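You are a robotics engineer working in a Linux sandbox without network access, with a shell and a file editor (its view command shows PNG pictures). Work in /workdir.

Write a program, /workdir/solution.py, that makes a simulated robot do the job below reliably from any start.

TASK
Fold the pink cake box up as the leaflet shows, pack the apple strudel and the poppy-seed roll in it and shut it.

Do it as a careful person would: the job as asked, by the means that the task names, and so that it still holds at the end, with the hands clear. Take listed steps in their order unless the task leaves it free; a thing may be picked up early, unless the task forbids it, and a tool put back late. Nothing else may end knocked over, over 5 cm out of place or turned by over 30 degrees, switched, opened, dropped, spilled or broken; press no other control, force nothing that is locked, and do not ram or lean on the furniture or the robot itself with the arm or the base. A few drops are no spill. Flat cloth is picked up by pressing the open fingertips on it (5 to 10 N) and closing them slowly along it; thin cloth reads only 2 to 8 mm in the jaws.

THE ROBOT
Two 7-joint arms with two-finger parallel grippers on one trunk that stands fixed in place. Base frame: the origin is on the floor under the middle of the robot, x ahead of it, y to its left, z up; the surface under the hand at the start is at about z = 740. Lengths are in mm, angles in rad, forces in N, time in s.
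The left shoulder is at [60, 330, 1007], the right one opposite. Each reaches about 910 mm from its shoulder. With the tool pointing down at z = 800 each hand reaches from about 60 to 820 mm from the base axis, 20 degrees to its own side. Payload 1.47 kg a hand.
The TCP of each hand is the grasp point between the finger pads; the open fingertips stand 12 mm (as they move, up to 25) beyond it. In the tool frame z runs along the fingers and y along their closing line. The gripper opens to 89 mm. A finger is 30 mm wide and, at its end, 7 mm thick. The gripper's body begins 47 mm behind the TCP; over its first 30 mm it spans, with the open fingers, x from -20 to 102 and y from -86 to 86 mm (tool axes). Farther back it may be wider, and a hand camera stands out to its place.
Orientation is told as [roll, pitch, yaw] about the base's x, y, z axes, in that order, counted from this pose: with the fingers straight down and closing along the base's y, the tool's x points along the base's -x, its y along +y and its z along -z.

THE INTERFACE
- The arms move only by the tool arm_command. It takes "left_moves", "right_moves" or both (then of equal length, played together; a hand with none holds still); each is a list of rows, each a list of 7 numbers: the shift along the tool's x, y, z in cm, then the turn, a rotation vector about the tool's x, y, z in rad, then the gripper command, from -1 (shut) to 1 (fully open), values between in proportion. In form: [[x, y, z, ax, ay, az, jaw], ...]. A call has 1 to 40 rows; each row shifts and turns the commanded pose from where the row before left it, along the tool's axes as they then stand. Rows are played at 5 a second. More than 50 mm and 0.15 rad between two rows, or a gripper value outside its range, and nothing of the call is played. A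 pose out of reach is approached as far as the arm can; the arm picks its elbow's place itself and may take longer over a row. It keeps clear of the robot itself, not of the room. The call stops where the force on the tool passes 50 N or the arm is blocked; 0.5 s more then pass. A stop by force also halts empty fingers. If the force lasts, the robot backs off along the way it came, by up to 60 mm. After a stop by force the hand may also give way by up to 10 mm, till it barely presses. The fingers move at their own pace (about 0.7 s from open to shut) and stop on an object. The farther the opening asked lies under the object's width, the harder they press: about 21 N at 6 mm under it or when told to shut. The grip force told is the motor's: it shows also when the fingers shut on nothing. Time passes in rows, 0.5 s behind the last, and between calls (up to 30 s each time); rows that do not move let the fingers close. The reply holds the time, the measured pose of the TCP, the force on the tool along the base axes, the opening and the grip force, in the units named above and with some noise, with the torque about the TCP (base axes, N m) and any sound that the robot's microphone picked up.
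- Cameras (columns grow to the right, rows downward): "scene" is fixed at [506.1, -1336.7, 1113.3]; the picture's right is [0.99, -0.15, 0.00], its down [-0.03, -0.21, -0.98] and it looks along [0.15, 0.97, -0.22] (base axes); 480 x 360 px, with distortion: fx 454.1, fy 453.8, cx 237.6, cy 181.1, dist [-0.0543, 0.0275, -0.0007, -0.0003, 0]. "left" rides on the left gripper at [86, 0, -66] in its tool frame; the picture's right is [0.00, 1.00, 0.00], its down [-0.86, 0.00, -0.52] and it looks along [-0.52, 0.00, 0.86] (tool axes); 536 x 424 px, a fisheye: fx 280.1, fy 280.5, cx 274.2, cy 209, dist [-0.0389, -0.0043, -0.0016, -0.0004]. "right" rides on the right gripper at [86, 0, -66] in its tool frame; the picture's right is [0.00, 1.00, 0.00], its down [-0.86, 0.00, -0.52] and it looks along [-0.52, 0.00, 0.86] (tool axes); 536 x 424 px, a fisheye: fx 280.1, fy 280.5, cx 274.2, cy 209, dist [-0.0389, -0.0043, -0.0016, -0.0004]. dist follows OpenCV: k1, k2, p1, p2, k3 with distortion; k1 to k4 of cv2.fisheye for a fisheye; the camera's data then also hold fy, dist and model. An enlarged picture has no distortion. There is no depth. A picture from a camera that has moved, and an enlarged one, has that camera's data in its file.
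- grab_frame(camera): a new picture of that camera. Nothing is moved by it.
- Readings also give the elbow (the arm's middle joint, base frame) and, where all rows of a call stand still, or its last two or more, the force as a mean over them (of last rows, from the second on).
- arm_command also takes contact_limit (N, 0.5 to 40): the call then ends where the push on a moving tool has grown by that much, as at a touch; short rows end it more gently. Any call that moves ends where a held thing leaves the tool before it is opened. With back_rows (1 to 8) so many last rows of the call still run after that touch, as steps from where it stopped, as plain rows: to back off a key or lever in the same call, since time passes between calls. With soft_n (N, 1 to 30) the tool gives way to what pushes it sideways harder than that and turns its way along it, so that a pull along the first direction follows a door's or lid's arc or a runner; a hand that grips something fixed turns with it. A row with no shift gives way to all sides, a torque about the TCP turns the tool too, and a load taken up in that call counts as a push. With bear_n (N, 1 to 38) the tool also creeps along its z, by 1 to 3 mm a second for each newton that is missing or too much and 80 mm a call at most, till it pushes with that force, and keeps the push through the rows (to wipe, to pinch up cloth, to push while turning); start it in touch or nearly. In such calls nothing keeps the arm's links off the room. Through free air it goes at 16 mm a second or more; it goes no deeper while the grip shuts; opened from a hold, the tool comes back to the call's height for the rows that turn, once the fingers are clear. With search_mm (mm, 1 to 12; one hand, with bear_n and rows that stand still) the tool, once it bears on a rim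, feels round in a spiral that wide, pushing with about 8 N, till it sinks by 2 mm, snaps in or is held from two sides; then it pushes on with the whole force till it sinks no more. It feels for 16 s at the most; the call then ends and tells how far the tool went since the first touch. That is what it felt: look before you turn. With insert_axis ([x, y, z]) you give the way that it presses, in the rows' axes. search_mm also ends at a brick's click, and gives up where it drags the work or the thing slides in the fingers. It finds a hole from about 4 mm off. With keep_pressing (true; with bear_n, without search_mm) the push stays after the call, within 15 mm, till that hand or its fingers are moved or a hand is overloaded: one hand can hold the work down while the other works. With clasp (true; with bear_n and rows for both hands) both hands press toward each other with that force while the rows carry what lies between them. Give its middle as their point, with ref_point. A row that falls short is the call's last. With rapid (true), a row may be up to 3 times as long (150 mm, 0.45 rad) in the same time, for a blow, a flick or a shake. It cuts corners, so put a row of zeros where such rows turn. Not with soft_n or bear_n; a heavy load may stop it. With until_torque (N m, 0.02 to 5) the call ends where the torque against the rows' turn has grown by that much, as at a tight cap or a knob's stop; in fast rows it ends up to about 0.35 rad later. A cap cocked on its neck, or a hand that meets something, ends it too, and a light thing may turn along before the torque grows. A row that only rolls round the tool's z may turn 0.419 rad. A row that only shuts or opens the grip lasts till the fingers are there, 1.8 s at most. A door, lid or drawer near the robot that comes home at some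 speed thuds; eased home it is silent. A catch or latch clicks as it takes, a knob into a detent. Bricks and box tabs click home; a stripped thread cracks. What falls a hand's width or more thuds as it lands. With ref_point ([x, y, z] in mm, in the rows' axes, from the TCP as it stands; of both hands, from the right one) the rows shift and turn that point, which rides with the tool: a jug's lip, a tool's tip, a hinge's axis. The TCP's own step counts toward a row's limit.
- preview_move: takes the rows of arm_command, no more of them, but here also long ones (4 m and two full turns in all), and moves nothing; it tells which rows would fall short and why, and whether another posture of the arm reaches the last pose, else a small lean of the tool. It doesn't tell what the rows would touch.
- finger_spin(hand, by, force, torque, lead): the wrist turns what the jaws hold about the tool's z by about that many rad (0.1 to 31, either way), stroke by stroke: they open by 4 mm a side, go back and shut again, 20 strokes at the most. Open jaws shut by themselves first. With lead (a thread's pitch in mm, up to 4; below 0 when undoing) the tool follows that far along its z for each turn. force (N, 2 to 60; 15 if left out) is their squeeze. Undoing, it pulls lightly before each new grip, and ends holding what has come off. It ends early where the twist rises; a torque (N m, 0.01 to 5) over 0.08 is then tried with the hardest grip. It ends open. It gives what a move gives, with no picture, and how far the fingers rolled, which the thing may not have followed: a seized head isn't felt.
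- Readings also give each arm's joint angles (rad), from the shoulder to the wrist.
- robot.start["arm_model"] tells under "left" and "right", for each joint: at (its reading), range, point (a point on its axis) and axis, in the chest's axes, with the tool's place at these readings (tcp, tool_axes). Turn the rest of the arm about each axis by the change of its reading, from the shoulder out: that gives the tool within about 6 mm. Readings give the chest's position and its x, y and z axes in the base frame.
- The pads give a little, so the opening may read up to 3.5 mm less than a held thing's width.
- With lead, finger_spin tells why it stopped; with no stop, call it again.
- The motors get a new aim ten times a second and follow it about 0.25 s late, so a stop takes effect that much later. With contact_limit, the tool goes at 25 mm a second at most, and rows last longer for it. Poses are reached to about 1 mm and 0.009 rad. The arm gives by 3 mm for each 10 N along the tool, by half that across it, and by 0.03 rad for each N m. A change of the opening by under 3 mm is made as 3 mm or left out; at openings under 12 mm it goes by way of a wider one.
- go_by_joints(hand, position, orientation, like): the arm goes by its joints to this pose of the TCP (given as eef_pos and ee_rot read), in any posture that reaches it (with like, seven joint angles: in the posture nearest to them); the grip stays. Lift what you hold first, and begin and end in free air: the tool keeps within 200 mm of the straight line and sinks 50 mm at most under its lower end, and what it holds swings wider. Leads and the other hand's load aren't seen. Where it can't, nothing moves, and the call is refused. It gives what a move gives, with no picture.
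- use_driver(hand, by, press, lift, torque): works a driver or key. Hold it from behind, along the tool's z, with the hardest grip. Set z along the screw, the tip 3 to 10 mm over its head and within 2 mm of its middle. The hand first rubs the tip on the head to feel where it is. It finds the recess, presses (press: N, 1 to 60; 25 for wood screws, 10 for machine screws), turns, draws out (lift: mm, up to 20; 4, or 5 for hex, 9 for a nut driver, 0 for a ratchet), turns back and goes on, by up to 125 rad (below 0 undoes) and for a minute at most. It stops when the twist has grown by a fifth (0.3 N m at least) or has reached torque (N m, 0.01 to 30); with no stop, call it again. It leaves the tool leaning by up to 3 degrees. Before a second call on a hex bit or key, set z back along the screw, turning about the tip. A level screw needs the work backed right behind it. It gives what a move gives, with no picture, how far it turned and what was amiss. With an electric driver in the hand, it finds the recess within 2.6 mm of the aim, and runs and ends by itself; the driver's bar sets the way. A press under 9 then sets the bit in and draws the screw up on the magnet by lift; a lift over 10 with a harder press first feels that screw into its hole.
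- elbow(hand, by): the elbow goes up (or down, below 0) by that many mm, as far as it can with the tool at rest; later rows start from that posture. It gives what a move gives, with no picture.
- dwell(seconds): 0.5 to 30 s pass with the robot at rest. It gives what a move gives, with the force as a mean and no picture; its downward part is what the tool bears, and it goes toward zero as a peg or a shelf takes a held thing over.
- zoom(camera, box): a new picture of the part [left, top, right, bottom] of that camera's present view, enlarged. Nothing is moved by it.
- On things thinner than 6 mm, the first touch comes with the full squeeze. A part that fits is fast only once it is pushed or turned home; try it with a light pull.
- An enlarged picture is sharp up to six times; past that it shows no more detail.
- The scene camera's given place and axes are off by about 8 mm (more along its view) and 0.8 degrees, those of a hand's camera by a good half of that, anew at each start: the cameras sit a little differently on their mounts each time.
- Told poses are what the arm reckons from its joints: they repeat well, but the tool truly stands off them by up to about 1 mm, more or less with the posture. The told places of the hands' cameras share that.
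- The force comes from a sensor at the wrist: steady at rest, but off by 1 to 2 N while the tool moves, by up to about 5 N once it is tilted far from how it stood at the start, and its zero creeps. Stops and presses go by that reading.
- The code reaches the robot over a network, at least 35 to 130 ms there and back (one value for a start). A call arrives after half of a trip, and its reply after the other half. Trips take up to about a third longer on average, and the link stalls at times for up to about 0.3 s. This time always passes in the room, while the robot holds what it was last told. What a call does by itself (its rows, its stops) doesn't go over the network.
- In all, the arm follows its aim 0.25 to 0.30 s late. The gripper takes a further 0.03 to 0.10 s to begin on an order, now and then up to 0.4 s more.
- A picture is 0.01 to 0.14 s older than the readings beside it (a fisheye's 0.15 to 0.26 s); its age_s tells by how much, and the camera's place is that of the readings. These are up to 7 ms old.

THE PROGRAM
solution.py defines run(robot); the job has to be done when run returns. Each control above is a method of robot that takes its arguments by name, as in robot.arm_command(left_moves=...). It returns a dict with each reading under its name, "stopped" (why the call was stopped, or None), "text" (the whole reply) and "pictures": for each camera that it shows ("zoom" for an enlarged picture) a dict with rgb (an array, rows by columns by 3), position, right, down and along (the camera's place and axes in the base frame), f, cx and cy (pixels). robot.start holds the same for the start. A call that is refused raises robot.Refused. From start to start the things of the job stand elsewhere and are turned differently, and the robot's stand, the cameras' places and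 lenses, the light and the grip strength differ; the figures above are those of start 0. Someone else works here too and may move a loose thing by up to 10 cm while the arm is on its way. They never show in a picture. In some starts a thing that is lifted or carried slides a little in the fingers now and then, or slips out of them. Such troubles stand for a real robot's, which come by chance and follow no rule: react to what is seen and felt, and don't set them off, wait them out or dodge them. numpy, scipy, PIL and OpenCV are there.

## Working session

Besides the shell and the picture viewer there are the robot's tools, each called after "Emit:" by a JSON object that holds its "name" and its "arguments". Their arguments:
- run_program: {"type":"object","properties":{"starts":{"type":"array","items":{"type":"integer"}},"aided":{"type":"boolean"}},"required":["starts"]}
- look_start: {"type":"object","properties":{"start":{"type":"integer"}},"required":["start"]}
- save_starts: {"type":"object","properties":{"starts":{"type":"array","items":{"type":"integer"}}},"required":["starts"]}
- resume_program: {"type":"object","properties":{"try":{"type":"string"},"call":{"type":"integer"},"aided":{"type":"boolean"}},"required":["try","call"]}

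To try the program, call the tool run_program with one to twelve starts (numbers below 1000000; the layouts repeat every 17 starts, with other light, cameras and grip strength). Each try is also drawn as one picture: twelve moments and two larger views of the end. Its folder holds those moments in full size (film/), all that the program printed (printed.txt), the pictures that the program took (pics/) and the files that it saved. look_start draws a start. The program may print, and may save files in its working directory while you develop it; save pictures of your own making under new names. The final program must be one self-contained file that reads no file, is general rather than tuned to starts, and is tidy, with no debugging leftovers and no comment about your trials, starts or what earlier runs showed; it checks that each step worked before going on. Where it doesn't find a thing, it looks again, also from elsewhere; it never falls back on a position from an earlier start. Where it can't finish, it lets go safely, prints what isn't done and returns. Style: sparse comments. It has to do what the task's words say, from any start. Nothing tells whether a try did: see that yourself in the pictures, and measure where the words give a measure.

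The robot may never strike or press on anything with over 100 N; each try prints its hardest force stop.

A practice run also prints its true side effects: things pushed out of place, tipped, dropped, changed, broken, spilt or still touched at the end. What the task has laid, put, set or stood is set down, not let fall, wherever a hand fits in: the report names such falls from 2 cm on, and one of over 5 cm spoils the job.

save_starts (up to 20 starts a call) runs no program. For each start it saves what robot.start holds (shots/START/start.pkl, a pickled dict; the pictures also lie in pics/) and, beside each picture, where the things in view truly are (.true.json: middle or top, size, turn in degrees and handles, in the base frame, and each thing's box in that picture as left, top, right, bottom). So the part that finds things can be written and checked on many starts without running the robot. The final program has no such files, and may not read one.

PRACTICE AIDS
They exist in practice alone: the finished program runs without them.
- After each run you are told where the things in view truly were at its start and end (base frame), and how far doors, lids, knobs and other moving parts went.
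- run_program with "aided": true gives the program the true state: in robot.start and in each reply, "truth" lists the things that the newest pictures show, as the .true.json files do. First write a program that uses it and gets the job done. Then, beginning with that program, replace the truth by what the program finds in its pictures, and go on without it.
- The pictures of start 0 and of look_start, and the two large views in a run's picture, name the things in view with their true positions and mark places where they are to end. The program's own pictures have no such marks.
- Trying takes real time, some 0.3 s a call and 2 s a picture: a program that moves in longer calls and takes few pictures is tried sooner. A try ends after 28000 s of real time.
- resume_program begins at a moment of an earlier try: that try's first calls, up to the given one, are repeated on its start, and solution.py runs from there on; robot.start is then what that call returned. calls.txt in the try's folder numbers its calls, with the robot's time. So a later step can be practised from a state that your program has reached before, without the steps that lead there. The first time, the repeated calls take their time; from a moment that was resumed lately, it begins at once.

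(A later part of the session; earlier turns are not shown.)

```bash
cd /workdir; cat my/b_vision.py
```

```text
COUNTER = 740.0
BOARD = COUNTER + 14
CARD = 3.0
SPLAYED = -35.0


def mirrored(*half):
    return np.array([*half, *[(-x, y) for x, y in half[::-1]]], float)


def cut_pattern():
    """Each panel of the flat blank: its parent, the way out from its crease, and its outline, begun on the crease."""
    panels = {
        'floor': (None, Y, mirrored((91.5, -96.5), (91.5, 96.5))),
        'front wall': ('floor', Y, mirrored((94, 96.5), (94, 144.5))),
        'wall top': ('front wall', Y, mirrored((90, 144.5), (90, 151.5))),
        'inner wall': ('wall top', Y, mirrored((90, 151.5), (87, 196.5), (69, 196.5), (69, 199.5), (34, 199.5), (34, 196.5))),
        'back wall': ('floor', -Y, mirrored((91.5, -96.5), (91.5, -144.5))),
        'lid': ('back wall', -Y, mirrored((87, -144.5), (87, -327.5))),
        'flap': ('lid', -Y, mirrored((81.5, -327.5), (70, -367)))}
    for name, sign in (('near', -1), ('far', 1)):
        side = name + ' side'
        for panel, parent, way, outline in (
                ('side', 'floor', sign * X, ((91.5, -93.3), (139.5, -93.3), (139.5, 93.3), (91.5, 93.3))),
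                ('front ear', side, Y, ((95, 93.3), (138.5, 93.3), (138.5, 132), (128.5, 152), (95, 152))),
                ('back ear', side, -Y, ((95, -93.3), (138.5, -93.3), (138.5, -128), (128, -147.5), (95, -147.5))),
                ('wing', 'lid', sign * X, ((87, -150.5), (94, -152.5), (102, -157.5), (109, -164.5), (118, -177.5),
                                           (126, -194.5), (126, -305), (87, -320)))):
            panels[f'{name} {panel}'] = parent, way, np.array(outline, float) * (sign, 1)
    return panels


def grid(xs, ys):
    return np.stack(np.meshgrid(xs, ys, [0.0]), -1).reshape(-1, 3)


def steps(half, step):
    return np.arange(-(half // step), half // step + 1) * float(step)


class Sheet:
    """A flat outline, with points along its rim and over its face."""

    def __init__(self, outline, thickness):
        self.thickness = thickness
        corners = np.c_[outline, np.zeros(len(outline))]
        sense = np.sign(cv2.contourArea(outline.astype(np.float32), True))
        loop, rim, normal = [], [], []
        for a, b in zip(corners, np.roll(corners, -1, 0)):
            length = np.linalg.norm(b - a)
            loop += list(np.linspace(a, b, 1 + int(length / 12), endpoint=False))
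            for s in steps(length / 2 - 3, 5):
                rim.append((a + b) / 2 + s * unit(b - a))
                normal.append(sense * np.cross(unit(b - a), Z))
        self.loop, self.rim, self.normal = np.array(loop), np.array(rim), np.array(normal)
        half = np.ptp(outline, axis=0) / 2
        points = (corners.min(0) + corners.max(0)) / 2 + grid(steps(half[0] - 2, 20), steps(half[1] - 2, 20))
        self.face = points[[cv2.pointPolygonTest(outline.astype(np.float32), (x, y), False) > 0 for x, y, _ in points]]


class Frame:
    """A place on the counter and a turn about the vertical."""

    def __init__(self, x, y, yaw, z=COUNTER):
        self.origin, self.yaw = vec(x, y, z), yaw

    @property
    def R(self):
        return turn(Z, self.yaw)

    def at(self, *p):
        return self.origin + self.R @ vec(*p)

    def way(self, x, y):
        return self.R @ vec(x, y, 0)

    def local(self, point):
        return (point - self.origin) @ self.R


class Box(Frame):
    """The box as it is folded so far. Its origin lies under the middle of its floor, y points to the front wall."""

    name, least_step = 'pink cake box', 0.3
    PANELS = cut_pattern()
    SHEETS = {name: Sheet(outline, CARD) for name, (_, _, outline) in PANELS.items()}

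    def __init__(self, *place):
        super().__init__(*place)
        self.angles = dict.fromkeys(self.PANELS, 0.0)

    def parts(self):
        placed = {None: (self.R, self.origin + CARD / 2 * Z)}
        for name, (parent, way, outline) in self.PANELS.items():
            R, t = placed[parent]
            if self.angles[name]:
                fold, hinge = turn(vec(way[1], -way[0], 0), self.angles[name]), vec(*outline[0], 0)
                R, t = R @ fold, t + R @ (hinge - fold @ hinge)
            placed[name] = R, t
        return [(self.SHEETS[name], *placed[name]) for name in self.PANELS]

    def holds(self, thing):
        return np.abs(self.local(thing.origin)[:2]).max() < 85

    def probes(self):
        points = np.vstack([sheet.face @ R.T + t for sheet, R, t in self.parts()])
        return self.local(points), np.full(len(points), 1 / len(points))

    @staticmethod
    def colour(view):
        """How much each pixel has the thing's colour, how that counts in a search, and where it can be told."""
        return view.pink, np.clip(4 * view.pink - 2.8, -1, 1) * view.known, view.known


class Pastry(Frame):
    """A bar with rounded edges, 150 mm long along its x."""

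    least_step = 0.3
    LAYERS = [(height, Sheet(mirrored((75, -half), (75, half)), 0)) for height, half in ((7, 25.5), (22, 25.5), (29, 19))]

    def __init__(self, name, *place):
        super().__init__(*place)
        self.name = name

    def parts(self):
        return [(sheet, self.R, self.origin + height * Z) for height, sheet in self.LAYERS]

    @staticmethod
    def probes():
        inside = grid(steps(64, 16), (-15, 0, 15)) + 26 * Z
        around = np.vstack([grid(steps(64, 16), (-41, 41)), grid((-90, 90), (-15, 0, 15))]) + 12 * Z
        return np.vstack([inside, around]), np.r_[np.full(len(inside), 1 / len(inside)), np.full(len(around), -1 / len(around))]

    def colour(self, view):
        tint = view.brown if self.name == 'poppy-seed roll' else view.cream
        return tint, np.clip(tint, 0, 1) * view.clear, view.clear


class View:
    """A hand camera's picture. `mount` corrects the camera's told place (mm) and axes (degrees)."""

    def __init__(self, picture, mount):
        self.lens, self.mount = picture, mount
        self.told = np.array([picture[k] for k in ('right', 'down', 'along')], float).T
        self.rgb = cv2.GaussianBlur(picture['rgb'].astype(np.float32), (0, 0), 0.8) + 1

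    @property
    def eye(self):
        return np.array(self.lens['position'], float) + self.told @ self.mount[:3]

    def project(self, points):
        lens = self.lens
        x, y, z = np.moveaxis((points - self.eye) @ (self.told @ cv2.Rodrigues(np.radians(self.mount[3:]))[0]), -1, 0)
        r = np.sqrt(x * x + y * y) + 1e-9
        t = np.minimum(np.arctan2(r, z), 1.5)
        scale = t * np.polyval([*lens['dist'][::-1], 1], t * t) / r
        return np.stack([lens['cx'] + lens['f'] * x * scale, lens['cy'] + lens['fy'] * y * scale], -1)

    @staticmethod
    def read(image, pixels):
        flat = pixels.reshape(-1, pixels.shape[-2], 2).astype(np.float32)
        return cv2.remap(image, flat, None, cv2.INTER_LINEAR).reshape(*pixels.shape[:-1], *image.shape[2:])

    def wood(self):
        """The colour of the counter's top."""
        colours = self.read(self.rgb, self.project(grid(range(450, 750, 10), range(-400, 400, 10)) + COUNTER * Z))
        R, G, B = colours.T
        return np.median(colours[(G > 35) & (B < 0.86 * G) & (R < 1.6 * G)], axis=0)

    def sort_colours(self, wood):
        R, G, B = np.moveaxis(self.rgb / wood, -1, 0)
        red, blue = R / G, B / G
        rows, columns = np.indices(G.shape)
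        down, right = (rows - self.lens['cy']) / self.lens['fy'], (columns - self.lens['cx']) / self.lens['f']
        dark = ndimage.binary_dilation(ndimage.binary_opening(R < 0.24, iterations=3), iterations=2)
        grey = ndimage.binary_dilation(ndimage.binary_opening((red < 0.93) & (blue > 1.2), iterations=3), iterations=3)
        self.clear = ((down < 0.58) & (np.hypot(down, right) < 0.98) & ~dark).astype(np.float32)
        self.known = self.clear * ~grey
        self.pink = np.clip(np.minimum((blue - 1) / 0.5, (3.38 * red + 1.42 * blue - 4.8) / 0.8), 0, 1.5)
        self.brown = np.clip(np.minimum(np.log(R / B) / 0.7, np.log(red) / 0.35), 0, 1.2)
        self.woody = np.where((np.abs(red - 1) < 0.08) & (np.abs(blue - 1) < 0.12) & (G > 0.5), 1, -1) * self.known * (self.pink < 0.8)
        self.cream = np.clip(np.log(G) / 0.4, -1, 1.5) - 2 * np.clip(np.maximum(blue - 1.33, red - 1.05) / 0.15, 0, 1) * (G > 1)

    def faces(self, thing):
        """The thing's sheets, each moved to its face that looks at the camera."""
        eye = self.eye
        return [(sheet, R, t + R[:, 2] * np.sign((eye - t) @ R[:, 2]) * sheet.thickness / 2) for sheet, R, t in thing.parts()]

    def draw(self, thing):
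        mask = np.zeros(self.known.shape, np.float32)
        for sheet, R, t in self.faces(thing):
            cv2.fillPoly(mask, [np.round(self.project(sheet.loop @ R.T + t) * 16).astype(np.int32)], 1, shift=4)
        return mask

    def rim(self, thing, outward=0):
        return self.project(np.vstack([(sheet.rim + outward * sheet.normal) @ R.T + t for sheet, R, t in self.faces(thing)]))

    def edges(self, thing, reach):
        """For the points of the thing's silhouette: their numbers, the normals, and where the picture has the edge."""
        rim, mask = self.rim(thing), self.draw(thing)
        ahead = self.project(np.vstack([(sheet.rim + np.cross(Z, sheet.normal)) @ R.T + t for sheet, R, t in self.faces(thing)])) - rim
        normal = ahead[:, ::-1] * (1, -1) / (np.linalg.norm(ahead, axis=1, keepdims=True) + 1e-9)
        normal *= np.where(((self.rim(thing, 1) - rim) * normal).sum(1, keepdims=True) < 0, -1, 1)
        across = steps(reach + 4, 0.5)
        lines = rim[:, None] + across[:, None] * normal[:, None]
        drawn = self.read(mask, lines)
        free = (drawn[:, (across >= 1.5) & (across <= 6)].max(1) < 0.5) & (drawn[:, (across <= -1) & (across >= -4)].min(1) > 0.5)
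        tint, _, known = (self.read(image, lines) for image in thing.colour(self))
        known = ndimage.minimum_filter1d(known, 15) > 0.9
        step = ndimage.correlate1d(tint, np.r_[np.ones(6), 0, -np.ones(6)] / 6, mode='nearest') * known
        step[:, np.abs(across) > reach] = 0
        best = np.argmax(step * (1 - 0.3 * np.abs(across) / reach), axis=1)
        fall = np.maximum(-np.gradient(tint, axis=1), 0) ** 2 * (np.abs(across - across[best, None]) <= 2.5) + 1e-12
        expected = free & known[:, len(across) // 2]
        found = np.flatnonzero(free & (step[np.arange(len(best)), best] > thing.least_step))
        return found, normal[found], (rim + normal * (fall @ across / fall.sum(1))[:, None])[found], expected.sum()


def sweep(thing, views, half, step, turns):
    """The best place within reach of the thing's present one, for each of the turns, best first."""
    points, weights = thing.probes()
    shifts, found = grid(steps(half[0], step), steps(half[1], step)), []
    maps = [thing.colour(view)[1] for view in views]
    for yaw in thing.yaw + turns:
        places = thing.origin + shifts[:, None] + points @ turn(Z, yaw).T
        score = sum(view.read(image, view.project(places)) @ weights for view, image in zip(views, maps)) / len(views)
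        score -= 1e-5 * (np.linalg.norm(shifts, axis=1) + 3 * abs(yaw - thing.yaw))
        found.append((score.max(), thing.origin + shifts[score.argmax()], yaw))
    return sorted(found, key=lambda f: -f[0])


def search(thing, views, half, turns):
    """Moves the thing to where it covers its colour best."""
    finer = []
    for _, thing.origin, thing.yaw in sweep(thing, views, half, 14, turns)[:4]:
        finer.append(sweep(thing, views, (16, 16), 4, steps(6, 2))[0])
    score, thing.origin, thing.yaw = max(finer, key=lambda f: f[0])
    return score


def fit(thing, views, loose=None, mounts=(), near=100):
    """Lays the thing's silhouette on the pictures' edges. Frees the loose panels by so many degrees, and the mounts.

    Returns the share of the silhouette that lies on an edge, and how far off the thing's ends may be."""
    loose = loose or {}
    first = np.r_[thing.origin[:2], thing.yaw, [thing.angles[name] for name in loose], np.zeros(6 * len(mounts))]
    doubt = np.r_[near, near, near / 3, list(loose.values()), np.tile([3, 3, 3, 0.4, 0.4, 0.4], len(mounts))]

    def misfit(values):
        thing.origin, thing.yaw = vec(*values[:2], thing.origin[2]), values[2]
        for name, angle in zip(loose, values[3:]):
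            thing.angles[name] = angle
        for mount, part in zip(mounts, values[3 + len(loose):].reshape(-1, 6)):
            mount[:] = part
        off = np.concatenate([((view.rim(thing)[found] - edge) * normal).sum(1) for view, (found, normal, edge, _) in zip(views, seen)])
        return np.r_[np.sign(off) * np.sqrt(np.log1p((off / scale) ** 2)) * scale / 2, (values - first) / doubt]

    values = first.copy()
    values[len(first) - 6 * len(mounts):] = np.ravel(mounts)
    for reach, scale in ((14, 4), (8, 2), (4, 1), (3, 0.7)):
        seen = [view.edges(thing, reach) for view in views]
        result = least_squares(misfit, values, x_scale=doubt, max_nfev=8)
        values = result.x
        off = misfit(values)[:-len(first)]
    spread = np.linalg.inv(result.jac.T @ result.jac)
    share = (np.abs(off) < 0.45).sum() / max(sum(s[3] for s in seen), 30)
    return share, np.sqrt(spread[0, 0] + spread[1, 1] + 3.5 ** 2 * spread[2, 2])


def scan(box, view, panels):
    """Sets the panels to the angle whose silhouette fits the picture best."""
    angles, scores = np.arange(0, 121, 3), []
    for angle in angles:
        box.angles.update(dict.fromkeys(panels, float(angle)))
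        scores.append((view.draw(box) * box.colour(view)[1]).sum())
    box.angles.update(dict.fromkeys(panels, float(angles[np.argmax(np.array(scores) - 0.1 * np.abs(angles - 90))])))


def scan_ear(box, view, ear):
    """An ear that is folded in shows as the line of its cut edge over the pink floor."""
    angles, scores = np.arange(30, 121, 3), []
    x, y = np.sign(box.PANELS[ear][2][0])
    line = np.array([[(138.5 * x, along * y, off) for along in range(104, 131, 2)] for off in (-4.5, 0, 4.5)])
    for angle in angles:
        box.angles[ear] = float(angle)
        _, R, t = box.parts()[list(box.PANELS).index(ear)]
        before, on, behind = view.read(view.pink, view.project(line @ R.T + t)).mean(1)
        scores.append(min(before, behind) - on)
    box.angles[ear] = float(angles[np.argmax(scores)]) if max(scores) > 0.25 else SPLAYED


def counter_edge(views):
    xs = np.arange(250, 600, 2.0)
    votes = sum(view.read(view.woody, view.project(grid(xs, range(-450, 400, 10)) + COUNTER * Z)) for view in views)
    return xs[np.argmin(np.cumsum(votes.reshape(-1, len(xs)).sum(0)))]
```

```bash
cd /workdir; sed -n 1,420p my/c_job.py
```

```text
FRONT = ('front wall', 'wall top', 'inner wall')
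BACK = ('back wall', 'lid')
SIDES = {'near': -1, 'far': 1}
EAR_FOLDED = 68


class Sight(Motion):
    """Keeps track of the box and the pastries with the hands' cameras."""

    def __init__(self, robot):
        super().__init__(robot)
        self.mount, self.wood = {h: np.zeros(6) for h in HANDS}, {}
        self.box = Box(600, -200, 0)
        self.pastries = [Pastry(name, 640, 130, 0, BOARD) for name in ('apple strudel', 'poppy-seed roll')]

    def look(self, hand):
        self.wait(0.5)
        view = View(self.note(self.robot.grab_frame(camera=hand))['pictures'][hand], self.mount[hand])
        if hand not in self.wood:
            self.wood[hand] = view.wood()
        view.sort_colours(self.wood[hand])
        return view

    def watch(self, hand, target, side=X, distance=330, slant=0):
        """Looks down at the target, slanting toward the side on which the camera is."""
        self.park(OTHER[hand])
        R, shoulder = leaning(upright(side), side, slant - 15), self.arm[hand].shoulder
        offset = R @ (distance * vec(sin(15), 0, -cos(15)) - vec(86, 0, -66))
        for lean in range(0, 50, 3):
            tilt = leaning(np.eye(3), shoulder - target, lean)
            if np.linalg.norm(target + tilt @ (offset - 247 * R[:, 2]) - shoulder) < 670:
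                break
        self.travel(hand, (target + tilt @ offset, tilt @ R, 89))
        return self.look(hand)

    def survey(self):
        """Finds the counter's edge, the blank and the pastries."""
        views = []
        for dx, dy in ((0, 0), (-60, -130), (60, 130)):
            views += [self.watch('left', vec(600 + dx, 130 + dy, COUNTER), distance=430),
                      self.watch('right', vec(560 + dx, -250 + dy, COUNTER), distance=430)]
            self.box = Box(600, -200, 0)
            for pastry in self.pastries:
                pastry.origin = vec(640, 100, BOARD)
            if (search(self.box, views[-1:], (230, 380), steps(179, 8)) > 0.45
                    and all(search(pastry, views[-2:-1], (260, 330), steps(89, 12)) > 0.35 for pastry in self.pastries)):
                self.edge = counter_edge(views)
                for pastry in self.pastries:
                    fit(pastry, views[-2:-1])
                return
        raise Upset('the blank and the pastries were not all found')

    def calibrate(self, hand):
        """Learns from three views of the flat blank how the camera sits on its mount."""
        views = [self.watch(hand, self.box.at(0, y, 0), *view) for y, *view in ((-80, X, 330, 0), (-60, -Y, 240, 25), (0, Y, 240, 25))]
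        self.mount[hand][:] = 0
        search(self.box, views, (140, 140), steps(40, 8))
        if fit(self.box, views, mounts=[self.mount[hand]])[0] < 0.8:
            raise Upset(f"the {hand} camera's views of the blank do not agree")

    def inspect(self, *folds):
        """Finds the box and measures how far the given folds stand."""
        box = self.box
        distance = 400 if box.angles['lid'] else 330
        for wide, shift in ((False, 0), (True, 0), (True, -130), (True, 130)):
            if shift or not wide:
                view = self.watch('right', box.at(0, -80, 0) + shift * Y, distance=distance + abs(shift) / 2)
            before = box.origin, box.yaw, dict(box.angles)
            if wide:
                search(box, [view], (210, 210), steps(56, 8))
            fit(box, [view])
            for panels in folds:
                scan_ear(box, view, panels[0]) if panels[0].endswith(' ear') else scan(box, view, panels)
            share, doubt = fit(box, [view], {name: 3 for name, angle in box.angles.items() if angle})
            if share > 0.7 and doubt < 2:
                return
            box.origin, box.yaw, box.angles = before
        raise Upset('the box was not found')

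    def find(self, pastry):
        """Finds the pastry from close above, after a search from higher up if it is not there."""
        for target in (None, pastry.origin, self.box.origin, vec(620, 130, COUNTER), vec(560, 250, COUNTER)):
            if target is not None:
                pastry.origin = vec(*target[:2], BOARD)
                if search(pastry, [self.watch('left', target, distance=430)], (200, 260), steps(89, 12)) < 0.35:
                    continue
            view, before = self.watch('left', pastry.origin, distance=300), (pastry.origin, pastry.yaw)
            if search(pastry, [view], (115, 115), steps(89, 12)) > 0.35:
                fits = []
                for support in (COUNTER + CARD,) if self.box.holds(pastry) else (BOARD, COUNTER):
                    pastry.origin = vec(*pastry.origin[:2], support)
                    fits.append((fit(pastry, [view])[0], pastry.origin, pastry.yaw))
                share, pastry.origin, pastry.yaw = max(fits, key=lambda f: f[0])
                if share > 0.4:
                    return
            pastry.origin, pastry.yaw = before
        raise Upset(f'the {pastry.name} was not found')

    @staticmethod
    def confirm(thing, view, near=1.5):
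        """Checks that the thing has stayed in its place."""
        before = thing.origin, thing.yaw
        share, _ = fit(thing, [view], near=near)
        if share < 0.4 or np.linalg.norm(thing.origin - before[0]) > 6 * near:
            thing.origin, thing.yaw = before
            raise Upset(f'the {thing.name} has moved')


class Crease:
    """A crease that lies on the counter, with the panel that is to be folded about it."""

    def __init__(self, point, inward, length):
        self.point, self.inward, self.length = point + CARD / 2 * Z, inward, length

    def outward(self, angle):
        return sin(angle) * Z - cos(angle) * self.inward

    def onward(self, angle):
        return cos(angle) * Z + sin(angle) * self.inward

    def face(self, angle, radius):
        """A point of the panel's outer face when it is folded up by the angle."""
        return self.point + radius * self.outward(angle) - CARD / 2 * self.onward(angle)


class Folding(Sight):
    """Folds with the shut fingers of one hand while the other holds the card down."""

    holding = None

    def tip_at(self, hand, R, corner, point, force=0 * Z):
        return self.against(hand, (point - corner, R, 0), force)

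    def lower(self, hand, pose):
        """Comes down to just over the pose, feeling for anything in the way."""
        self.travel(hand, raised(pose, 120))
        self.go(hand, raised(pose, 62))
        self.go(hand, raised(pose, 5), contact_limit=8)

    def hold(self, hand, spot, newtons, brace=0 * Z):
        """Presses the card on the counter, leaning away from the other hand."""
        point, force = self.box.at(*spot, CARD), newtons * Z + brace
        if hand == 'left':
            way, lean = self.lean_needed(hand, point, 650)
            R = leaning(upright(-way), way, max(lean, 25))
        else:
            way = self.box.way(0, -1)
            R = leaning(upright(way), way, 20)
        pose = point - tip_corner(R, -Z), R, 0
        self.lower(hand, pose)
        self.go(hand, pose, *[self.against(hand, pose, force * k) for k in (0.3, 0.6, 1, 1)])
        self.holding = hand, pose
        for _ in range(3):
            missing = force - self.force(hand)
            if np.linalg.norm(missing) < 3:
                break
            self.go(hand, *[self.against(hand, self.aim[hand], missing)] * 2)
        dbg(self, 'hold', hand)
        if self.force(hand)[2] < 0.7 * newtons:
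            raise Upset('the card is not held')

    def clear(self):
        """Draws both hands back, the holding one last."""
        holder, pose = self.holding or (OTHER[self.last], None)
        self.holding = None
        for hand in (OTHER[holder], holder):
            if hand == holder and pose:
                self.go(hand, pose, raised(pose, 10), raised(pose, 120))
            p, R, opening = self.aim[hand]
            if p[2] < COUNTER + 100:
                p = p - 40 * R[:, 2]
            if p[2] < COUNTER + 130:
                self.go(hand, (p, R, opening), (vec(*p[:2], COUNTER + 150), R, opening))

    def drag(self, start, run):
        """Presses the shut fingers lightly on the card and slides it along."""
        way, lean = max((self.lean_needed('right', p) for p in (start, start + run)), key=lambda v: v[1])
        R = leaning(upright(-Y), way, max(lean, 5))
        at = partial(self.tip_at, 'right', R, tip_corner(R, -Z))
        self.lower('right', at(start))
        path = [at(start + run * s, 7 * Z - 3 * unit(run)) for s in np.linspace(0, 1, 2 + int(np.linalg.norm(run) / 20))]
        self.go('right', at(start), at(start, 7 * Z), *path, path[-1])
        dbg(self, 'dragged', 'right')
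        self.go('right', at(start + run), at(start + run + 130 * Z))

    def place(self, goal, slack=15):
        """Walks the box to the goal, one end at a time, the leading end first."""
        box = self.box
        front = 40 if box.angles['near side'] else 120
        for _ in range(10):
            spots = []
            for y in (front, -270):
                x = next((x for x in range(0, 80, 10) if box.at(x * (not box.angles['near side']), y, 0)[0] > self.edge + 25), 0)
                spots.append((box.at(x, y, CARD), goal.at(x, y, 0) - box.at(x, y, 0), box.way(0, np.sign(y))))
            if max(np.linalg.norm(run) for _, run, _ in spots) < slack:
                return
            start, run, _ = max(spots, key=lambda s: np.linalg.norm(s[1]) + 0.5 * s[1] @ s[2])
            self.drag(start, run)
            box.origin = box.origin + 0.7 * run
            self.inspect()
            slack = 15
        raise Upset('the box could not be slid to its place')

    def pry_up(self, hand, crease, R, push, moment):
        """Lifts a flat panel by the friction of the fingers on its edge. Returns how far the box slid."""
        corner, length = tip_corner(R, crease.inward - 2 * Z), crease.length
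        at = partial(self.tip_at, hand, R, corner)

        def pry(a, share=1.0):
            force = share * (push * crease.outward(a) - min(a / 12, 1) * moment / length * crease.onward(a))
            return at(crease.face(a, length - share * push / 5) + moved, force)

        start, edge, moved = crease.face(0, length + 7), crease.face(0, length), 0 * Z
        self.go(hand, at(start + 110 * Z), at(start + 20 * Z), at(start + 5 * Z), at(start, 1.5 * Z),
                at(edge, 2.5 * Z - 1.5 * crease.inward), at(edge, 2.5 * Z - 0.5 * push * crease.inward), pry(0), pry(0))
        for _ in range(4):
            missing = push + self.force(hand) @ crease.inward
            if abs(missing) < 0.13 * push:
                break
            moved = moved + 0.7 * missing * crease.inward
            if np.linalg.norm(moved) > 12:
                raise Upset("the fingers did not catch the panel's edge")
            self.go(hand, pry(0), pry(0))
        self.go(hand, *[pry(a) for a in (4, 8, 12, 17, 23, 30, 38, 46, 54, 62)])
        p, tool = self.pose(hand)
        reached = p + tool @ R.T @ corner - crease.point
        slid = np.clip(reached @ crease.inward + np.sqrt(max((length - push / 8) ** 2 - reached[2] ** 2, 0)), -4, 8)
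        dbg(self, 'pried', hand, round(slid, 1))
        if self.force(hand) @ crease.outward(60) < 0.25 * push:
            raise Upset("the fingers lost the panel's edge")
        self.go(hand, pry(52, 0.7), pry(40, 0.4), pry(28, 0), at(crease.face(25, length + 10) + slid * crease.inward))
        return slid * crease.inward

    def fold_over(self, hand, panel, crease, R, angle, slide=0 * Z, last_push=5):
        """Takes a panel from behind and folds it far over, so that it springs back to about upright."""
        at, length = partial(self.tip_at, hand, R, tip_corner(R, crease.inward - 2 * Z)), crease.length
        if self.box.angles[panel] < 25:
            moved, path = slide + self.pry_up(hand, crease, R, 15, 255), []
        else:
            moved, path = slide, [at(crease.face(25, length + 10) + slide + 90 * Z)]
        path.append(at(crease.face(25, length + 10) + moved - 12 * Z))
        for a in np.linspace(25, angle, 12):
            point = crease.face(a, length) + 7 * R[:, 2] if a < 95 else crease.face(a, length - 7)
            way = crease.inward if a < 95 else crease.onward(a)
            path.append(at(point + moved, -np.interp(a, (25, 60, 138, 150), (0, 5, 5, last_push)) * way))
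        self.go(hand, *path)
        self.wait(5)
        dbg(self, 'over', hand)
        free = crease.face(75, length + 15) + moved
        self.go(hand, *[at(crease.face(a, length - 7) + moved) for a in (130, 105)], at(free), at(free + 70 * Z))

    def ready(self, hand, pose, spot, newtons, brace=0 * Z):
        """Brings the folding hand to the pose and has the other hold the card at the spot."""
        self.park(OTHER[hand])
        self.travel(hand, pose)
        self.hold(OTHER[hand], spot, newtons, brace)
        self.confirm(self.box, self.look(hand))

    def fold_side(self, name, more):
        box, side = self.box, SIDES[name]
        inward, back = box.way(-side, 0), box.way(0, -1)
        R = leaning(leaning(upright(back), back, 15), inward, 5 if side < 0 else 12)
        self.ready('right', (box.at(150 * side, -40, 140), R, 0), (-30 * side, 45), 25, 7 * inward)
        self.fold_over('right', name + ' side', Crease(box.at(91.5 * side, 15, 0), inward, 48), R, 156 + more, 65 * back, 18)
        box.angles.update({f'{name} {end} ear': SPLAYED for end in ('front', 'back')})

    def ear_path(self, hand, side, end, angle):
        """A sweep of the shut fingers round the ear's upright crease."""
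        box = self.box
        way, lean = self.lean_needed(hand, box.at(135 * side, 130 * end, 0))
        R = leaning(upright(box.way(1, 0) if hand == 'left' else box.way(0, -1)), way, lean)
        tip, path = tip_length(0) * R[:, 2], []
        for a in np.linspace(-65, angle, 15):
            along, normal = box.way(-side * sin(a), end * cos(a)), box.way(-side * cos(a), -end * sin(a))
            half = 1.5 + (14 * (abs(sin(a)) + abs(cos(a))) if a < 90 else (tip_corner(R, normal) - tip) @ normal)
            path.append((box.at(96 * side, 93.3 * end, 22) + 36 * along - half * normal - tip, R, 0))
        return path

    def fold_ears(self, name, more):
        hand, end, spot = ('left', 1, (0, -60)) if name == 'front' else ('right', -1, (-30, 45))
        sides = [sign for side, sign in SIDES.items() if self.box.angles[f'{side} {name} ear'] < EAR_FOLDED]
        self.ready(hand, raised(self.ear_path(hand, sides[0], end, 160)[0], 100), spot, 25)
        for side in sides:
            path = self.ear_path(hand, side, end, 160 + more)
            self.go(hand, raised(path[0], 80))
            self.go(hand, *path, path[-1], step=30)
            dbg(self, 'ear', hand)
            self.go(hand, *path[-2:7:-2], raised(path[8], 80), step=30)

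    def fold_front(self, more):
        """Raises the front wall, rolls the inner wall over the ears and presses its tabs into the slots."""
        box = self.box
        inward, back = box.way(0, -1), box.way(-1, 0)
        level = leaning(upright(-back), back, self.lean_along('left', box.at(0, 55, 0), back, 19))
        R = leaning(level, inward, 5)
        self.ready('left', (box.at(0, 205, 140), R, 0), (0, -60), 25)
        flat = box.angles['inner wall'] < 10
        moved = self.pry_up('left', Crease(box.at(0, 144.5, 0), inward, 52), R, 12, 175) if flat else 0 * Z
        wall = Crease(box.at(0, 96.5, 0) + moved, inward, 48)

        def raising(a, bend, force):
            """The fingers behind the inner wall's end while the front wall stands at a."""
            top = wall.point + 48 * wall.outward(a) + 7 * wall.outward(a + 0.84 * bend) - 1.5 * wall.onward(a + bend)
            tool = leaning(level, inward, np.interp(a, (30, 80), (-20, 0)))
            point = top + 45 * wall.outward(a + bend) - 10 * wall.outward(max(a + bend, 70))
            return self.tip_at('left', tool, tip_corner(tool, inward - 2 * Z), point, -force * wall.onward(a + bend))

        def straddle(inner, height, outer=None, force=0 * Z):
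            """The inner finger's end and the outer pad at these places across the front wall."""
            opening = 0 if outer is None else outer - inner
            tip = box.at(0, inner + opening / 2, height) + moved / 2
            return self.against('left', (tip - level @ vec(-15, 0, tip_length(opening)), level, opening), force)

        go, first = partial(self.go, 'left'), raising(0, 25, 0)
        go((first[0] - 6 * inward, *first[1:]), first, raising(0, 42, 1), *[raising(a, 57, 2.3) for a in range(8, 90, 10)])
        dbg(self, 'front up', 'left')
        go(straddle(68, 69, force=2 * Z - 2 * inward), straddle(64, 62, force=4 * Z))
        go(*[straddle(64, 62, y, 4 * Z) for y in (75, 86, 97, 108, 108)])
        dbg(self, 'open', 'left')
        for group in (((60, 52, 108), (59, 42, 106), (60, 33, 103)), ((63, 24, 101), (65, 16, 100), (67, 8, 100))):
            go(*[straddle(*p, 3 * Z) for p in group], step=5)
        go(*[straddle(y, 8, 99) for y in (71, 75, 79, 83, 87)])
        dbg(self, 'down', 'left')
        go(*[straddle(93, 8, 93)] * 4)
        go(*[straddle(93, 5, 93, f * Z) for f in (12, 22, 30, 30)])
        dbg(self, 'pinched', 'left')
        go(*[straddle(84, 8, 104)] * 3, straddle(84, 65, 104), *[straddle(92, 65)] * 3)
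        go(straddle(92, 53), *[straddle(92, 50, force=f * Z) for f in (10, 20, 28, 28, 28)])
        dbg(self, 'seated', 'left')
        go(straddle(92, 53), straddle(92, 130))

    def fold_near_wing(self, more):
        box = self.box
        inward, ahead = box.way(1, 0), box.way(0, 1)
        R = leaning(leaning(upright(-ahead), ahead, self.lean_along('left', box.at(-40, -212, 0), ahead, 20)), inward, 5)
        self.ready('left', (box.at(-140, -190, 140), R, 0), (40, -232), 25, 7 * inward)
        self.fold_over('left', 'near wing', Crease(box.at(-87, -205, 0), inward, 39), R, 158 + more)

    def fold_far_wing(self, more):
        box = self.box
        inward, back = box.way(-1, 0), box.way(0, -1)
        R = leaning(leaning(upright(back), back, 15), inward, 12)
        self.ready('right', (box.at(140, -270, 140), R, 0), (-30, -185), 25, 7 * inward)
        self.fold_over('right', 'far wing', Crease(box.at(87, -210, 0), inward, 39), R, 158 + more, 50 * back)

    def fold_flap(self, more):
        box = self.box
        inward = box.way(0, 1)
        R = leaning(leaning(upright(box.way(1, 0)), box.way(-1, 0), 17), inward, 5)
        self.ready('right', (box.at(-25, -380, 140), R, 0), (-30, -185), 25, 7 * inward)
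        self.fold_over('right', 'flap', Crease(box.at(-25, -327.5, 0), inward, 39.5), R, 170, last_push=12 + more)

    def behind_lid(self, hinge, angle, radius, lean):
        """The right fingers' leading corner on a circle round the hinge (y, z), with the tool leaning back."""
        back = self.box.way(0, -1)
        R = leaning(upright(back), back, lean)
        return self.box.at(0, hinge[0] - radius * cos(angle), hinge[1] + radius * sin(angle)) - R @ vec(-15, 0, tip_length(0)), R, 0

    def raise_lid(self, more):
        """Swings the lid up and creases the back wall against the ears."""
        box = self.box
        inward = box.way(0, 1)
        R = leaning(upright(-inward), inward, 3)
        self.ready('right', (box.at(0, -355, 140), R, 0), (-20, 40), 22, 4 * inward)
        self.pry_up('right', Crease(box.at(0, -144.5, 0), inward, 184.5), R, 9, 150)
        lid, wall = partial(self.behind_lid, (-146, 1.5)), partial(self.behind_lid, (-96.5, 1.5))
        self.go('right', lid(14, 205, 35), lid(16, 160, 40), *[lid(a, 160, 45) for a in range(26, 80, 10)], lid(76, 42, 42), step=15)
        dbg(self, 'lid up', 'right')
        self.go('right', *[wall(a, np.interp(a, (40, 60), (74, 79)), np.interp(a, (40, 96), (42, 25)))
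                           for a in (44, 52, 60, 68, 76, 84, 90, 96)], step=6)
        dbg(self, 'wall up', 'right')
        self.wait(5)
        self.go('right', *[wall(a, 81, 35) for a in (80, 65, 50)], wall(25, 160, 40), wall(34, 235, 30), wall(47, 340, 15))

    def shut_lid(self):
        """Pushes the back wall up and the lid over, while the left fingers keep the box from sliding."""
        box = self.box
        ahead = box.way(0, 1)
        R = leaning(upright(ahead), ahead, 30)
        lid, wall, top = (partial(self.behind_lid, hinge) for hinge in ((-138, 27), (-96.5, 1.5), (-96.5, 51)))
        self.travel('right', lid(60, 320, 20))
        stop = box.at(0, 100, 38) - R @ vec(-15, 0, tip_length(0)), R, 0
        self.lower('left', stop)
        self.holding = 'left', stop
        self.confirm(self.box, self.look('left'))
        self.go('left', stop)
        self.go('right', lid(35, 260, 35), lid(35, 230, 35))
        self.go('right', lid(40, 150, 45), *[lid(a, 150, 45) for a in range(50, 91, 10)], lid(88, 42, 35), step=15)
        dbg(self, 'lid up', 'right')
        for group in ((66, 74, 82), (90, 96), (102, 108), (112, 116)):
            self.go('right', *[wall(a, 80, np.interp(a, (60, 116), (35, 10))) for a in group], step=8)
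            dbg(self, 'wall up', 'right')
        for group in ((155, 162), (168, 173), (177, 181)):
            self.go('right', *[top(a, 42 + (a - 150) / 2, np.interp(a, (150, 175), (10, 0))) for a in group], step=4)
            dbg(self, 'lid down', 'right')
        self.press_lid(-20, 52)

    def press_lid(self, y, height):
        """Keeps the lid down until its creases have set."""
        R = upright(self.box.way(0, -1))
        at = partial(self.tip_at, 'right', R, -tip_length(0) * Z)
        self.go('right', at(self.box.at(0, y, height)), at(self.box.at(0, 60, 52)), step=15)
        self.go('right', *[at(self.box.at(0, 60, 46), f * Z) for f in (4, 8, 11, 11)])
        dbg(self, 'pressed', 'right')
        for _ in range(6):
            self.wait(30)
        dbg(self, 'waited', 'right')
        self.go('right', at(self.box.at(0, 60, 60)), step=3)
        self.go('right', at(self.box.at(0, 60, 130)), step=15)


class Packing(Folding):
    """Carries the pastries with the left hand, in a grip too light to dent them."""

    grasp = None

    def gripping(self):
        return self.now['left_finger_force'] > 0.8 and self.width('left') > 35
```

```bash
cd /workdir; sed -n 420,600p my/c_job.py; echo ------; cat my/dev.py; echo -----; cat my/full.py; cat my/state.py; cat my/build.sh; cat my/vis.py
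```

```text
        return self.now['left_finger_force'] > 0.8 and self.width('left') > 35

    def carry(self, *poses, **options):
        for pose in poses:
            try:
                self.go('left', pose, **options)
            except Upset:
                if not self.gripping() or np.linalg.norm(self.force('left')) > 10:
                    raise
                self.go('left', pose, **options)

    def pick(self, pastry):
        along = pastry.way(1, 0) * np.sign(pastry.way(1, 0)[0] + 1e-9)
        across = np.cross(Z, along)
        way, lean = self.lean_needed('left', pastry.origin, 705)
        pitch, roll = lean * way @ along, lean * way @ across
        level = leaning(upright(along), along, pitch)
        R = leaning(level, across, roll)
        depth = 12 - 15 * abs(sin(pitch)) - 33 * abs(sin(roll))

        def grip(opening):
            return pastry.at(0, 0, 15) + (depth - tip_length(48)) * R[:, 2], R, opening

        self.travel('left', raised(grip(68), 130))
        self.go('left', raised(grip(68), 55))
        self.confirm(pastry, self.look('left'), 2.5)
        self.go('left', raised(grip(68), 40), grip(68), contact_limit=3)
        for opening in range(54, 38, -3):
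            self.jaws('left', opening)
            print('   grip', opening, self.width('left'), self.now['left_finger_force'])
            if self.now['left_finger_force'] > 3:
                break
        if not self.gripping():
            self.jaws('left', 68)
            raise Upset(f'the {pastry.name} is not in the fingers')
        self.grasp = grip(opening), pitch, grip(opening)[0] - pastry.origin
        height = COUNTER + 60 - pastry.origin[2]
        self.carry((grip(opening)[0] + 15 * Z, R, opening), (grip(opening)[0] + height * Z, level, opening), step=15)

    def put(self, pastry, y):
        box, (_, pitch, offset), opening = self.box, self.grasp, self.aim['left'][2]
        along = box.way(1, 0)
        R = leaning(upright(along), along, pitch)
        p = box.at(0, y, offset[2]) + (offset[2] - 15) * np.tan(np.radians(pitch)) * along
        self.carry((p + 60 * Z, R, opening), step=25)
        view = self.look('left')
        pastry.origin, pastry.yaw = box.at(0, y, 60), box.yaw
        if not self.gripping():
            raise Upset(f'the {pastry.name} slipped out')
        fit(pastry, [view], near=10)
        view.known = view.known * (1 - cv2.dilate(view.draw(pastry), np.ones((15, 15))))
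        self.confirm(box, view)
        p = p + along * (along @ (box.origin - pastry.origin))
        self.carry((p + 60 * Z, R, opening))
        try:
            self.go('left', (p + 14 * Z, R, opening), contact_limit=2.5)
            self.go('left', (p + 2 * Z, R, opening), step=2, contact_limit=2.5)
        except Upset:
            if self.aim['left'][0][2] > p[2] + 22:
                raise
        dbg(self, 'down', 'left')
        self.jaws('left', 60)
        self.shift('left', 50 * Z, step=15)
        self.shift('left', 80 * Z)
        pastry.origin = box.at(0, y, CARD)

    def packed(self, pastry, y):
        x, at, _ = self.box.local(pastry.origin)
        return abs(x) < 6 and abs(at - y) < 10 and abs(sin(pastry.yaw - self.box.yaw)) < 0.12

    def pack(self, pastry, y):
        for _ in range(3):
            if not self.gripping():
                self.find(pastry)
                if self.packed(pastry, y):
                    return
                self.pick(pastry)
            self.park('right')
            self.put(pastry, y)
        raise Upset(f'the {pastry.name} does not lie in its place')


class Job(Packing):
    def attempt(self, action):
        for attempt in range(4):
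            try:
                if attempt:
                    self.clear()
                return action()
            except Upset as upset:
                print('Once more:', upset)
        raise Failed

    def work(self, action, least, *folds):
        """Repeats the action, harder each time, until the folds are seen to stand at the least angle."""
        for attempt in range(5):
            try:
                if attempt:
                    self.clear()
                    self.inspect(*folds)
                    if all(self.box.angles[panels[0]] >= least for panels in folds):
                        return
                if attempt < 4:
                    if not self.box.angles['lid']:
                        self.place(self.goal, 40)
                    action(5 * attempt)
            except Upset as upset:
                print('Once more:', upset)
        raise Failed

    def move_box(self, reach, nearest):
        """Slides the box to where both hands reach it and `reach` mm ahead of it are clear of the pastries' board."""
        board = min(p.at(x, y, 0)[1] for p in self.pastries for x in (-95, 95) for y in (-33, 33))
        self.goal = Frame(np.clip(530, self.edge + 105, self.edge + 160), min(nearest, board - reach), 0)
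        self.place(self.goal)

    def lay_out(self):
        self.survey()
        self.calibrate('right')
        self.move_box(228, -200)
        self.calibrate('left')
        self.inspect()

    def fold_tray(self):
        for name in SIDES:
            self.work(partial(self.fold_side, name), 80, [name + ' side'])
        for end in ('back', 'front'):
            self.work(partial(self.fold_ears, end), EAR_FOLDED, *[[f'{name} {end} ear'] for name in SIDES])
        self.work(self.fold_front, 80, FRONT)
        self.box.angles.update(dict.fromkeys(FRONT, 90.0))

    def fold_lid(self):
        self.attempt(partial(self.move_box, 120, -120))
        self.work(self.fold_near_wing, 86, ['near wing'])
        self.work(self.fold_far_wing, 86, ['far wing'])
        self.work(self.fold_flap, 90, ['flap'])
        self.work(self.raise_lid, 15, BACK)

    def pack_all(self):
        def pack(pastry, y):
            self.inspect()
            self.pack(pastry, y)

        self.pastries.sort(key=lambda p: np.linalg.norm(p.origin - self.arm['left'].shoulder))
        for pastry, y in zip(self.pastries, (-42, 32)):
            self.attempt(partial(pack, pastry, y))

    def shut(self):
        self.attempt(self.inspect)
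        self.work(lambda more: self.shut_lid(), 84, BACK)
        for hand in HANDS:
            self.park(hand)
------


# ---- development only ----
from PIL import Image
np.set_printoptions(precision=1, suppress=True, linewidth=200)
MODEL = {'left': {'at': [0.67108, -0.30072, -0.26512, 2.22599, -0.08343, 1.20794, -2.69461], 'range': [[-3.05433, 3.05433], [-2.02458, 2.05949], [-3.05433, 3.05433], [-0.05236, 3.15905], [-3.05433, 3.05433], [-1.65806, 3.10669], [-3.05433, 3.05433]], 'point': [[60.0, 330.0, 0.0], [60.0, 330.0, 0.0], [-8.0, 384.0, 279.9], [38.5, 364.6, 294.9], [354.7, 220.2, 245.4], [354.7, 220.2, 245.4], [423.3, 187.4, 148.3]], 'axis': [[0.0, 0.0, -1.0], [0.6218, 0.7832, 0.0], [0.2319, -0.1841, -0.9551], [0.4041, 0.9114, -0.0776], [-0.843, 0.404, 0.3553], [0.4323, 0.9017, 0.0004], [0.0002, -0.0005, 1.0]], 'slides': [False, False, False, False, False, False, False], 'tcp': [423.2, 187.5, -1.5], 'tool_axes': [[-1.0, 0.0, 0.0002], [0.0, 1.0, 0.0005], [-0.0002, 0.0005, -1.0]]}, 'right': {'at': [1.39155, -0.5681, -0.7957, 2.07939, -0.39567, 1.48772, -2.42793], 'range': [[-3.05433, 3.05433], [-2.02458, 2.05949], [-3.05433, 3.05433], [-0.05236, 3.15905], [-3.05433, 3.05433], [-1.65806, 3.10669], [-3.05433, 3.05433]], 'point': [[60.0, -330.0, 0.0], [60.0, -330.0, 0.0], [31.9, -485.1, 247.0], [74.3, -461.3, 266.7], [356.0, -256.2, 310.1], [356.0, -256.2, 310.1], [413.5, -206.3, 213.2]], 'axis': [[0.0, 0.0, 1.0], [-0.984, 0.1783, 0.0], [-0.0959, -0.5294, 0.8429], [-0.5813, 0.7172, 0.3843], [0.7525, 0.6535, -0.0816], [-0.6557, 0.755, 0.0002], [0.001, 0.0011, -1.0]], 'slides': [False, False, False, False, False, False, False], 'tcp': [413.7, -206.1, 63.4], 'tool_axes': [[-1.0, -0.0015, -0.001], [-0.0015, 1.0, 0.0011], [0.001, 0.0011, -1.0]]}}
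TRUTH = {}
_note = Motion.note
def _dev_note(self, reply):
    for t in reply.get('truth') or []:
        TRUTH[t['name'].replace('pink cake box ', '')] = t
    extra = [l for l in reply.get('text', '').split('\n') if 'approached' in l or 'clear of' in l]
    if extra: print('  !', extra[0][:230], [np.round(reply[h + '_joint angles'], 2).tolist() for h in HANDS if extra[0].startswith(h)])
    if reply.get('stopped'): print('  STOP', str(reply['stopped'])[:200])
    for l in reply.get('text', '').split('\n'):
        if any(w in l for w in ('sound', 'click', 'heard', 'thud', 'crack')): print('  SOUND', l[:150])
    return _note(self, reply)
Motion.note = _dev_note
def angles():
    b = TRUTH.get('pink cake box')
    if not b: return ''
    if not hasattr(angles, 'last'): angles.last = {}
    new = {n: round(t['now']) for n, t in TRUTH.items() if 'now' in t}
    changed = [n for n in new if abs(new[n] - angles.last.get(n, 0)) > 1]
    angles.last.update({n: new[n] for n in changed})
    short = lambda n: n.replace('right', 'R').replace('left', 'L').replace('front', 'f').replace('back', 'b').replace(' ', '')
    return ' '.join(f"{short(n)}={t['now']:.0f}" for n, t in TRUTH.items() if n in changed) + f" |{b['centre'][0]:.0f} {b['centre'][1]:.0f} {(b['yaw'] + 360) % 360 - 180:.0f}" + (f" z={b['centre'][2]} tilt={b['tilt']}" if b['tilt'] or b['centre'][2] > 742 else '')
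def dbg(job, label, hand=None, *more):
    s = ''
    if hand:
        p, _ = job.pose(hand); B = job.box.R
        s = f"p={B.T @ (p - job.box.origin)} e={B.T @ (p - job.aim[hand][0])} F={B.T @ job.force(hand)} w={job.width(hand)}"
    print(f"{job.now['time']:.0f}", label, s, *more, angles())

import pickle, time as _time
NAMES = {n: n.replace('near', 'right').replace('far', 'left').replace('wing', 'lid wing').replace('flap', 'lid flap') for n in Box.PANELS}
def true_box(T=None):
    T = T or TRUTH
    if 'pink cake box' not in T: return None
    b = T['pink cake box']; box = Box(*b['centre'][:2], (b['yaw'] + 360) % 360 - 180)
    for n, m in NAMES.items():
        if m in T and 'now' in T[m]: box.angles[n] = T[m]['now'] if abs(T[m]['now']) > 0.3 else 0.0
    return box
LOG = {'n': 0, 'calls': 0}
_look = Sight.look
def _dev_look(self, hand):
    view = _look(self, hand)
    LOG['n'] += 1
    import traceback
    who = '_'.join(f.name for f in traceback.extract_stack()[:-1] if f.name not in ('run', '<module>', 'work', 'attempt', 'watch', 'ready', '<lambda>') and f.filename == _look.__code__.co_filename and not f.name.startswith('_dev'))
    pickle.dump(dict(picture=view.lens, hand=hand, mount=self.mount[hand].copy(), wood=self.wood[hand], truth=dict(TRUTH), fresh=[t['name'] for t in self.now.get('truth') or []], who=who,
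                     box=(self.box.origin, self.box.yaw, dict(self.box.angles)), pastries=[(p.name, p.origin, p.yaw) for p in self.pastries], time=self.now['time']), open(f"v{LOG['n']:03d}.pkl", 'wb'))
    return view
Sight.look = _dev_look
_fit = fit
def fit(thing, views, loose=None, mounts=(), **k):
    r = _fit(thing, views, loose, mounts, **k)
    if loose is None and not mounts and not k and isinstance(thing, Box): return r
    s = f"    v{LOG['n']} {thing.name[:5]} share={r[0]:.2f} doubt={r[1]:.1f}"
    if isinstance(thing, Box):
        t = true_box()
        s += f" err={np.r_[thing.origin[:2] - t.origin[:2], thing.yaw - t.yaw]}" if t else f" at={np.r_[thing.origin[:2], thing.yaw]}"
        if loose: s += ' ' + ' '.join(f"{n}={a:.0f}" + (f"/{t.angles[n]:.0f}" if t else '') for n, a in thing.angles.items() if (abs(a - t.angles[n]) > 4 if t else abs(a - fit.last.get(n, 0)) > 3))
        if loose: fit.last = dict(thing.angles)
        if len(mounts): s += f" mount={mounts[0]}"
    elif thing.name in TRUTH:
        t = TRUTH[thing.name]; s += f" err={thing.origin + 15 * Z - t['centre']} {(thing.yaw - t['yaw']) % 180 - 90:.0f}"
    else: s += f" at={thing.origin} {thing.yaw:.0f}"
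    print(s)
    return r
fit.last = {}
def save_state(job, name):
    pickle.dump({k: getattr(job, k, None) for k in ('mount', 'wood', 'edge')} | dict(box=(job.box.origin, job.box.yaw, job.box.angles), goal=job.goal.origin,
                pastries=[(p.name, p.origin, p.yaw) for p in job.pastries]), open(name + '.state', 'wb'))
def make(robot, state=None):
    robot.start.setdefault('arm_model', MODEL)
    robot.start.setdefault('chest position', [0, 0, 1007.1])
    job = Job(robot); job.note(robot.start)
    if state:
        d = pickle.loads(state)
        job.mount, job.wood, job.edge, job.goal = d['mount'], d['wood'], d['edge'], Frame(*d['goal'][:2], 0)
        job.box.origin, job.box.yaw, job.box.angles = d['box']
        job.pastries = [Pastry(n, o[0], o[1], y, o[2]) for n, o, y in d['pastries']]
    return job

_inspect = Sight.inspect
def _dev_inspect(self, *a, **k):
    _inspect(self, *a, **k)
    if hasattr(self, 'goal'): save_state(self, f"t{self.now['time']:07.1f}")
Sight.inspect = _dev_inspect
-----
def run(robot):
    job=make(robot)
    job.attempt(job.lay_out); save_state(job,'laid')
    print('edge',job.edge,'goal',job.goal.origin, job.now['time'])
    job.fold_tray(); save_state(job,'tray')
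    job.fold_lid(); save_state(job,'lid')
    job.pack_all(); save_state(job,'packed')
    job.shut()
# usage: state.py RUN NAME|time  -> prints STATE = ... (and the call to stderr)
import sys,glob,base64,os
d=glob.glob(f'/workdir/runs/{sys.argv[1]}*')[0]
try:
    t=float(sys.argv[2]); f=min(glob.glob(d+'/t0*.state')+glob.glob(d+'/t1*.state'),key=lambda f:abs(float(os.path.basename(f)[1:-6])-t)); t=float(os.path.basename(f)[1:-6])
    print(f,[l for l in open(d+'/calls.txt') if 'grab' in l and abs(float(l.split()[1])-t)<0.3],file=sys.stderr)
except ValueError: f=f'{d}/{sys.argv[2]}.state'
print(f"import base64; STATE = base64.b64decode({base64.b64encode(open(f,'rb').read())!r})")
#!/bin/bash
# usage: build.sh < run-part
cd /workdir; cat my/a_motion.py my/b_vision.py my/c_job.py my/dev.py > solution.py; cat >> solution.py; python3 -m py_compile solution.py
import sys,time
sys.path.insert(0,'/workdir/my')
exec(open('/workdir/my/a_motion.py').read()+open('/workdir/my/b_vision.py').read())
from data import *
from PIL import Image
np.set_printoptions(precision=1, suppress=True, linewidth=200)
def overlay(view,things,scale=1,tint=None):
    im=view.lens['rgb'].copy()
    if tint is not None: im=np.repeat((np.clip(tint,0,1)*255).astype(np.uint8)[...,None],3,2); im[view.known<0.5]=(0,0,120)
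    im=cv2.resize(im,None,fx=scale,fy=scale,interpolation=cv2.INTER_CUBIC)
    for th in things:
        for sheet,R,t in view.faces(th):
            cv2.polylines(im,[np.round(((view.project(sheet.loop@R.T+t)+0.5)*scale-0.5)*16).astype(np.int32)],True,(0,255,255),1,cv2.LINE_AA,4)
        f,n,e,_=view.edges(th,4)
        for p in e: cv2.circle(im,tuple(np.round((p+0.5)*scale-0.5).astype(int)),1,(0,255,0),-1)
    return im
def montage(ims,cols=3,out='/workdir/my/m.png'):
    h,w=ims[0].shape[:2]; M=np.zeros((h*((len(ims)+cols-1)//cols),w*cols,3),np.uint8)
    for k,i in enumerate(ims): M[k//cols*h:k//cols*h+h,k%cols*w:k%cols*w+w]=i
    Image.fromarray(M).save(out)
wrap=lambda a,p=360:(a+p/2)%p-p/2
import pickle,glob
NAMES = {n: n.replace('near', 'right').replace('far', 'left').replace('wing', 'lid wing').replace('flap', 'lid flap') for n in Box.PANELS}
def true_box(T):
    b = T['pink cake box']; box = Box(*b['centre'][:2], (b['yaw'] + 360) % 360 - 180)
    for n, m in NAMES.items():
        if m in T and 'now' in T[m]: box.angles[n] = T[m]['now'] if abs(T[m]['now']) > 0.3 else 0.0
    return box
def rec(run,n):
    d=pickle.load(open(glob.glob(f'/workdir/runs/{run}*')[0]+f'/v{n:03d}.pkl','rb'))
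    v=View(d['picture'],d['mount']); v.sort_colours(d['wood'])
    b=Box(*d['box'][0][:2],d['box'][1]); b.angles=d['box'][2]
    d['P']={n:Pastry(n,o[0],o[1],y,o[2]) for n,o,y in d['pastries']}
    return v,b,d
```

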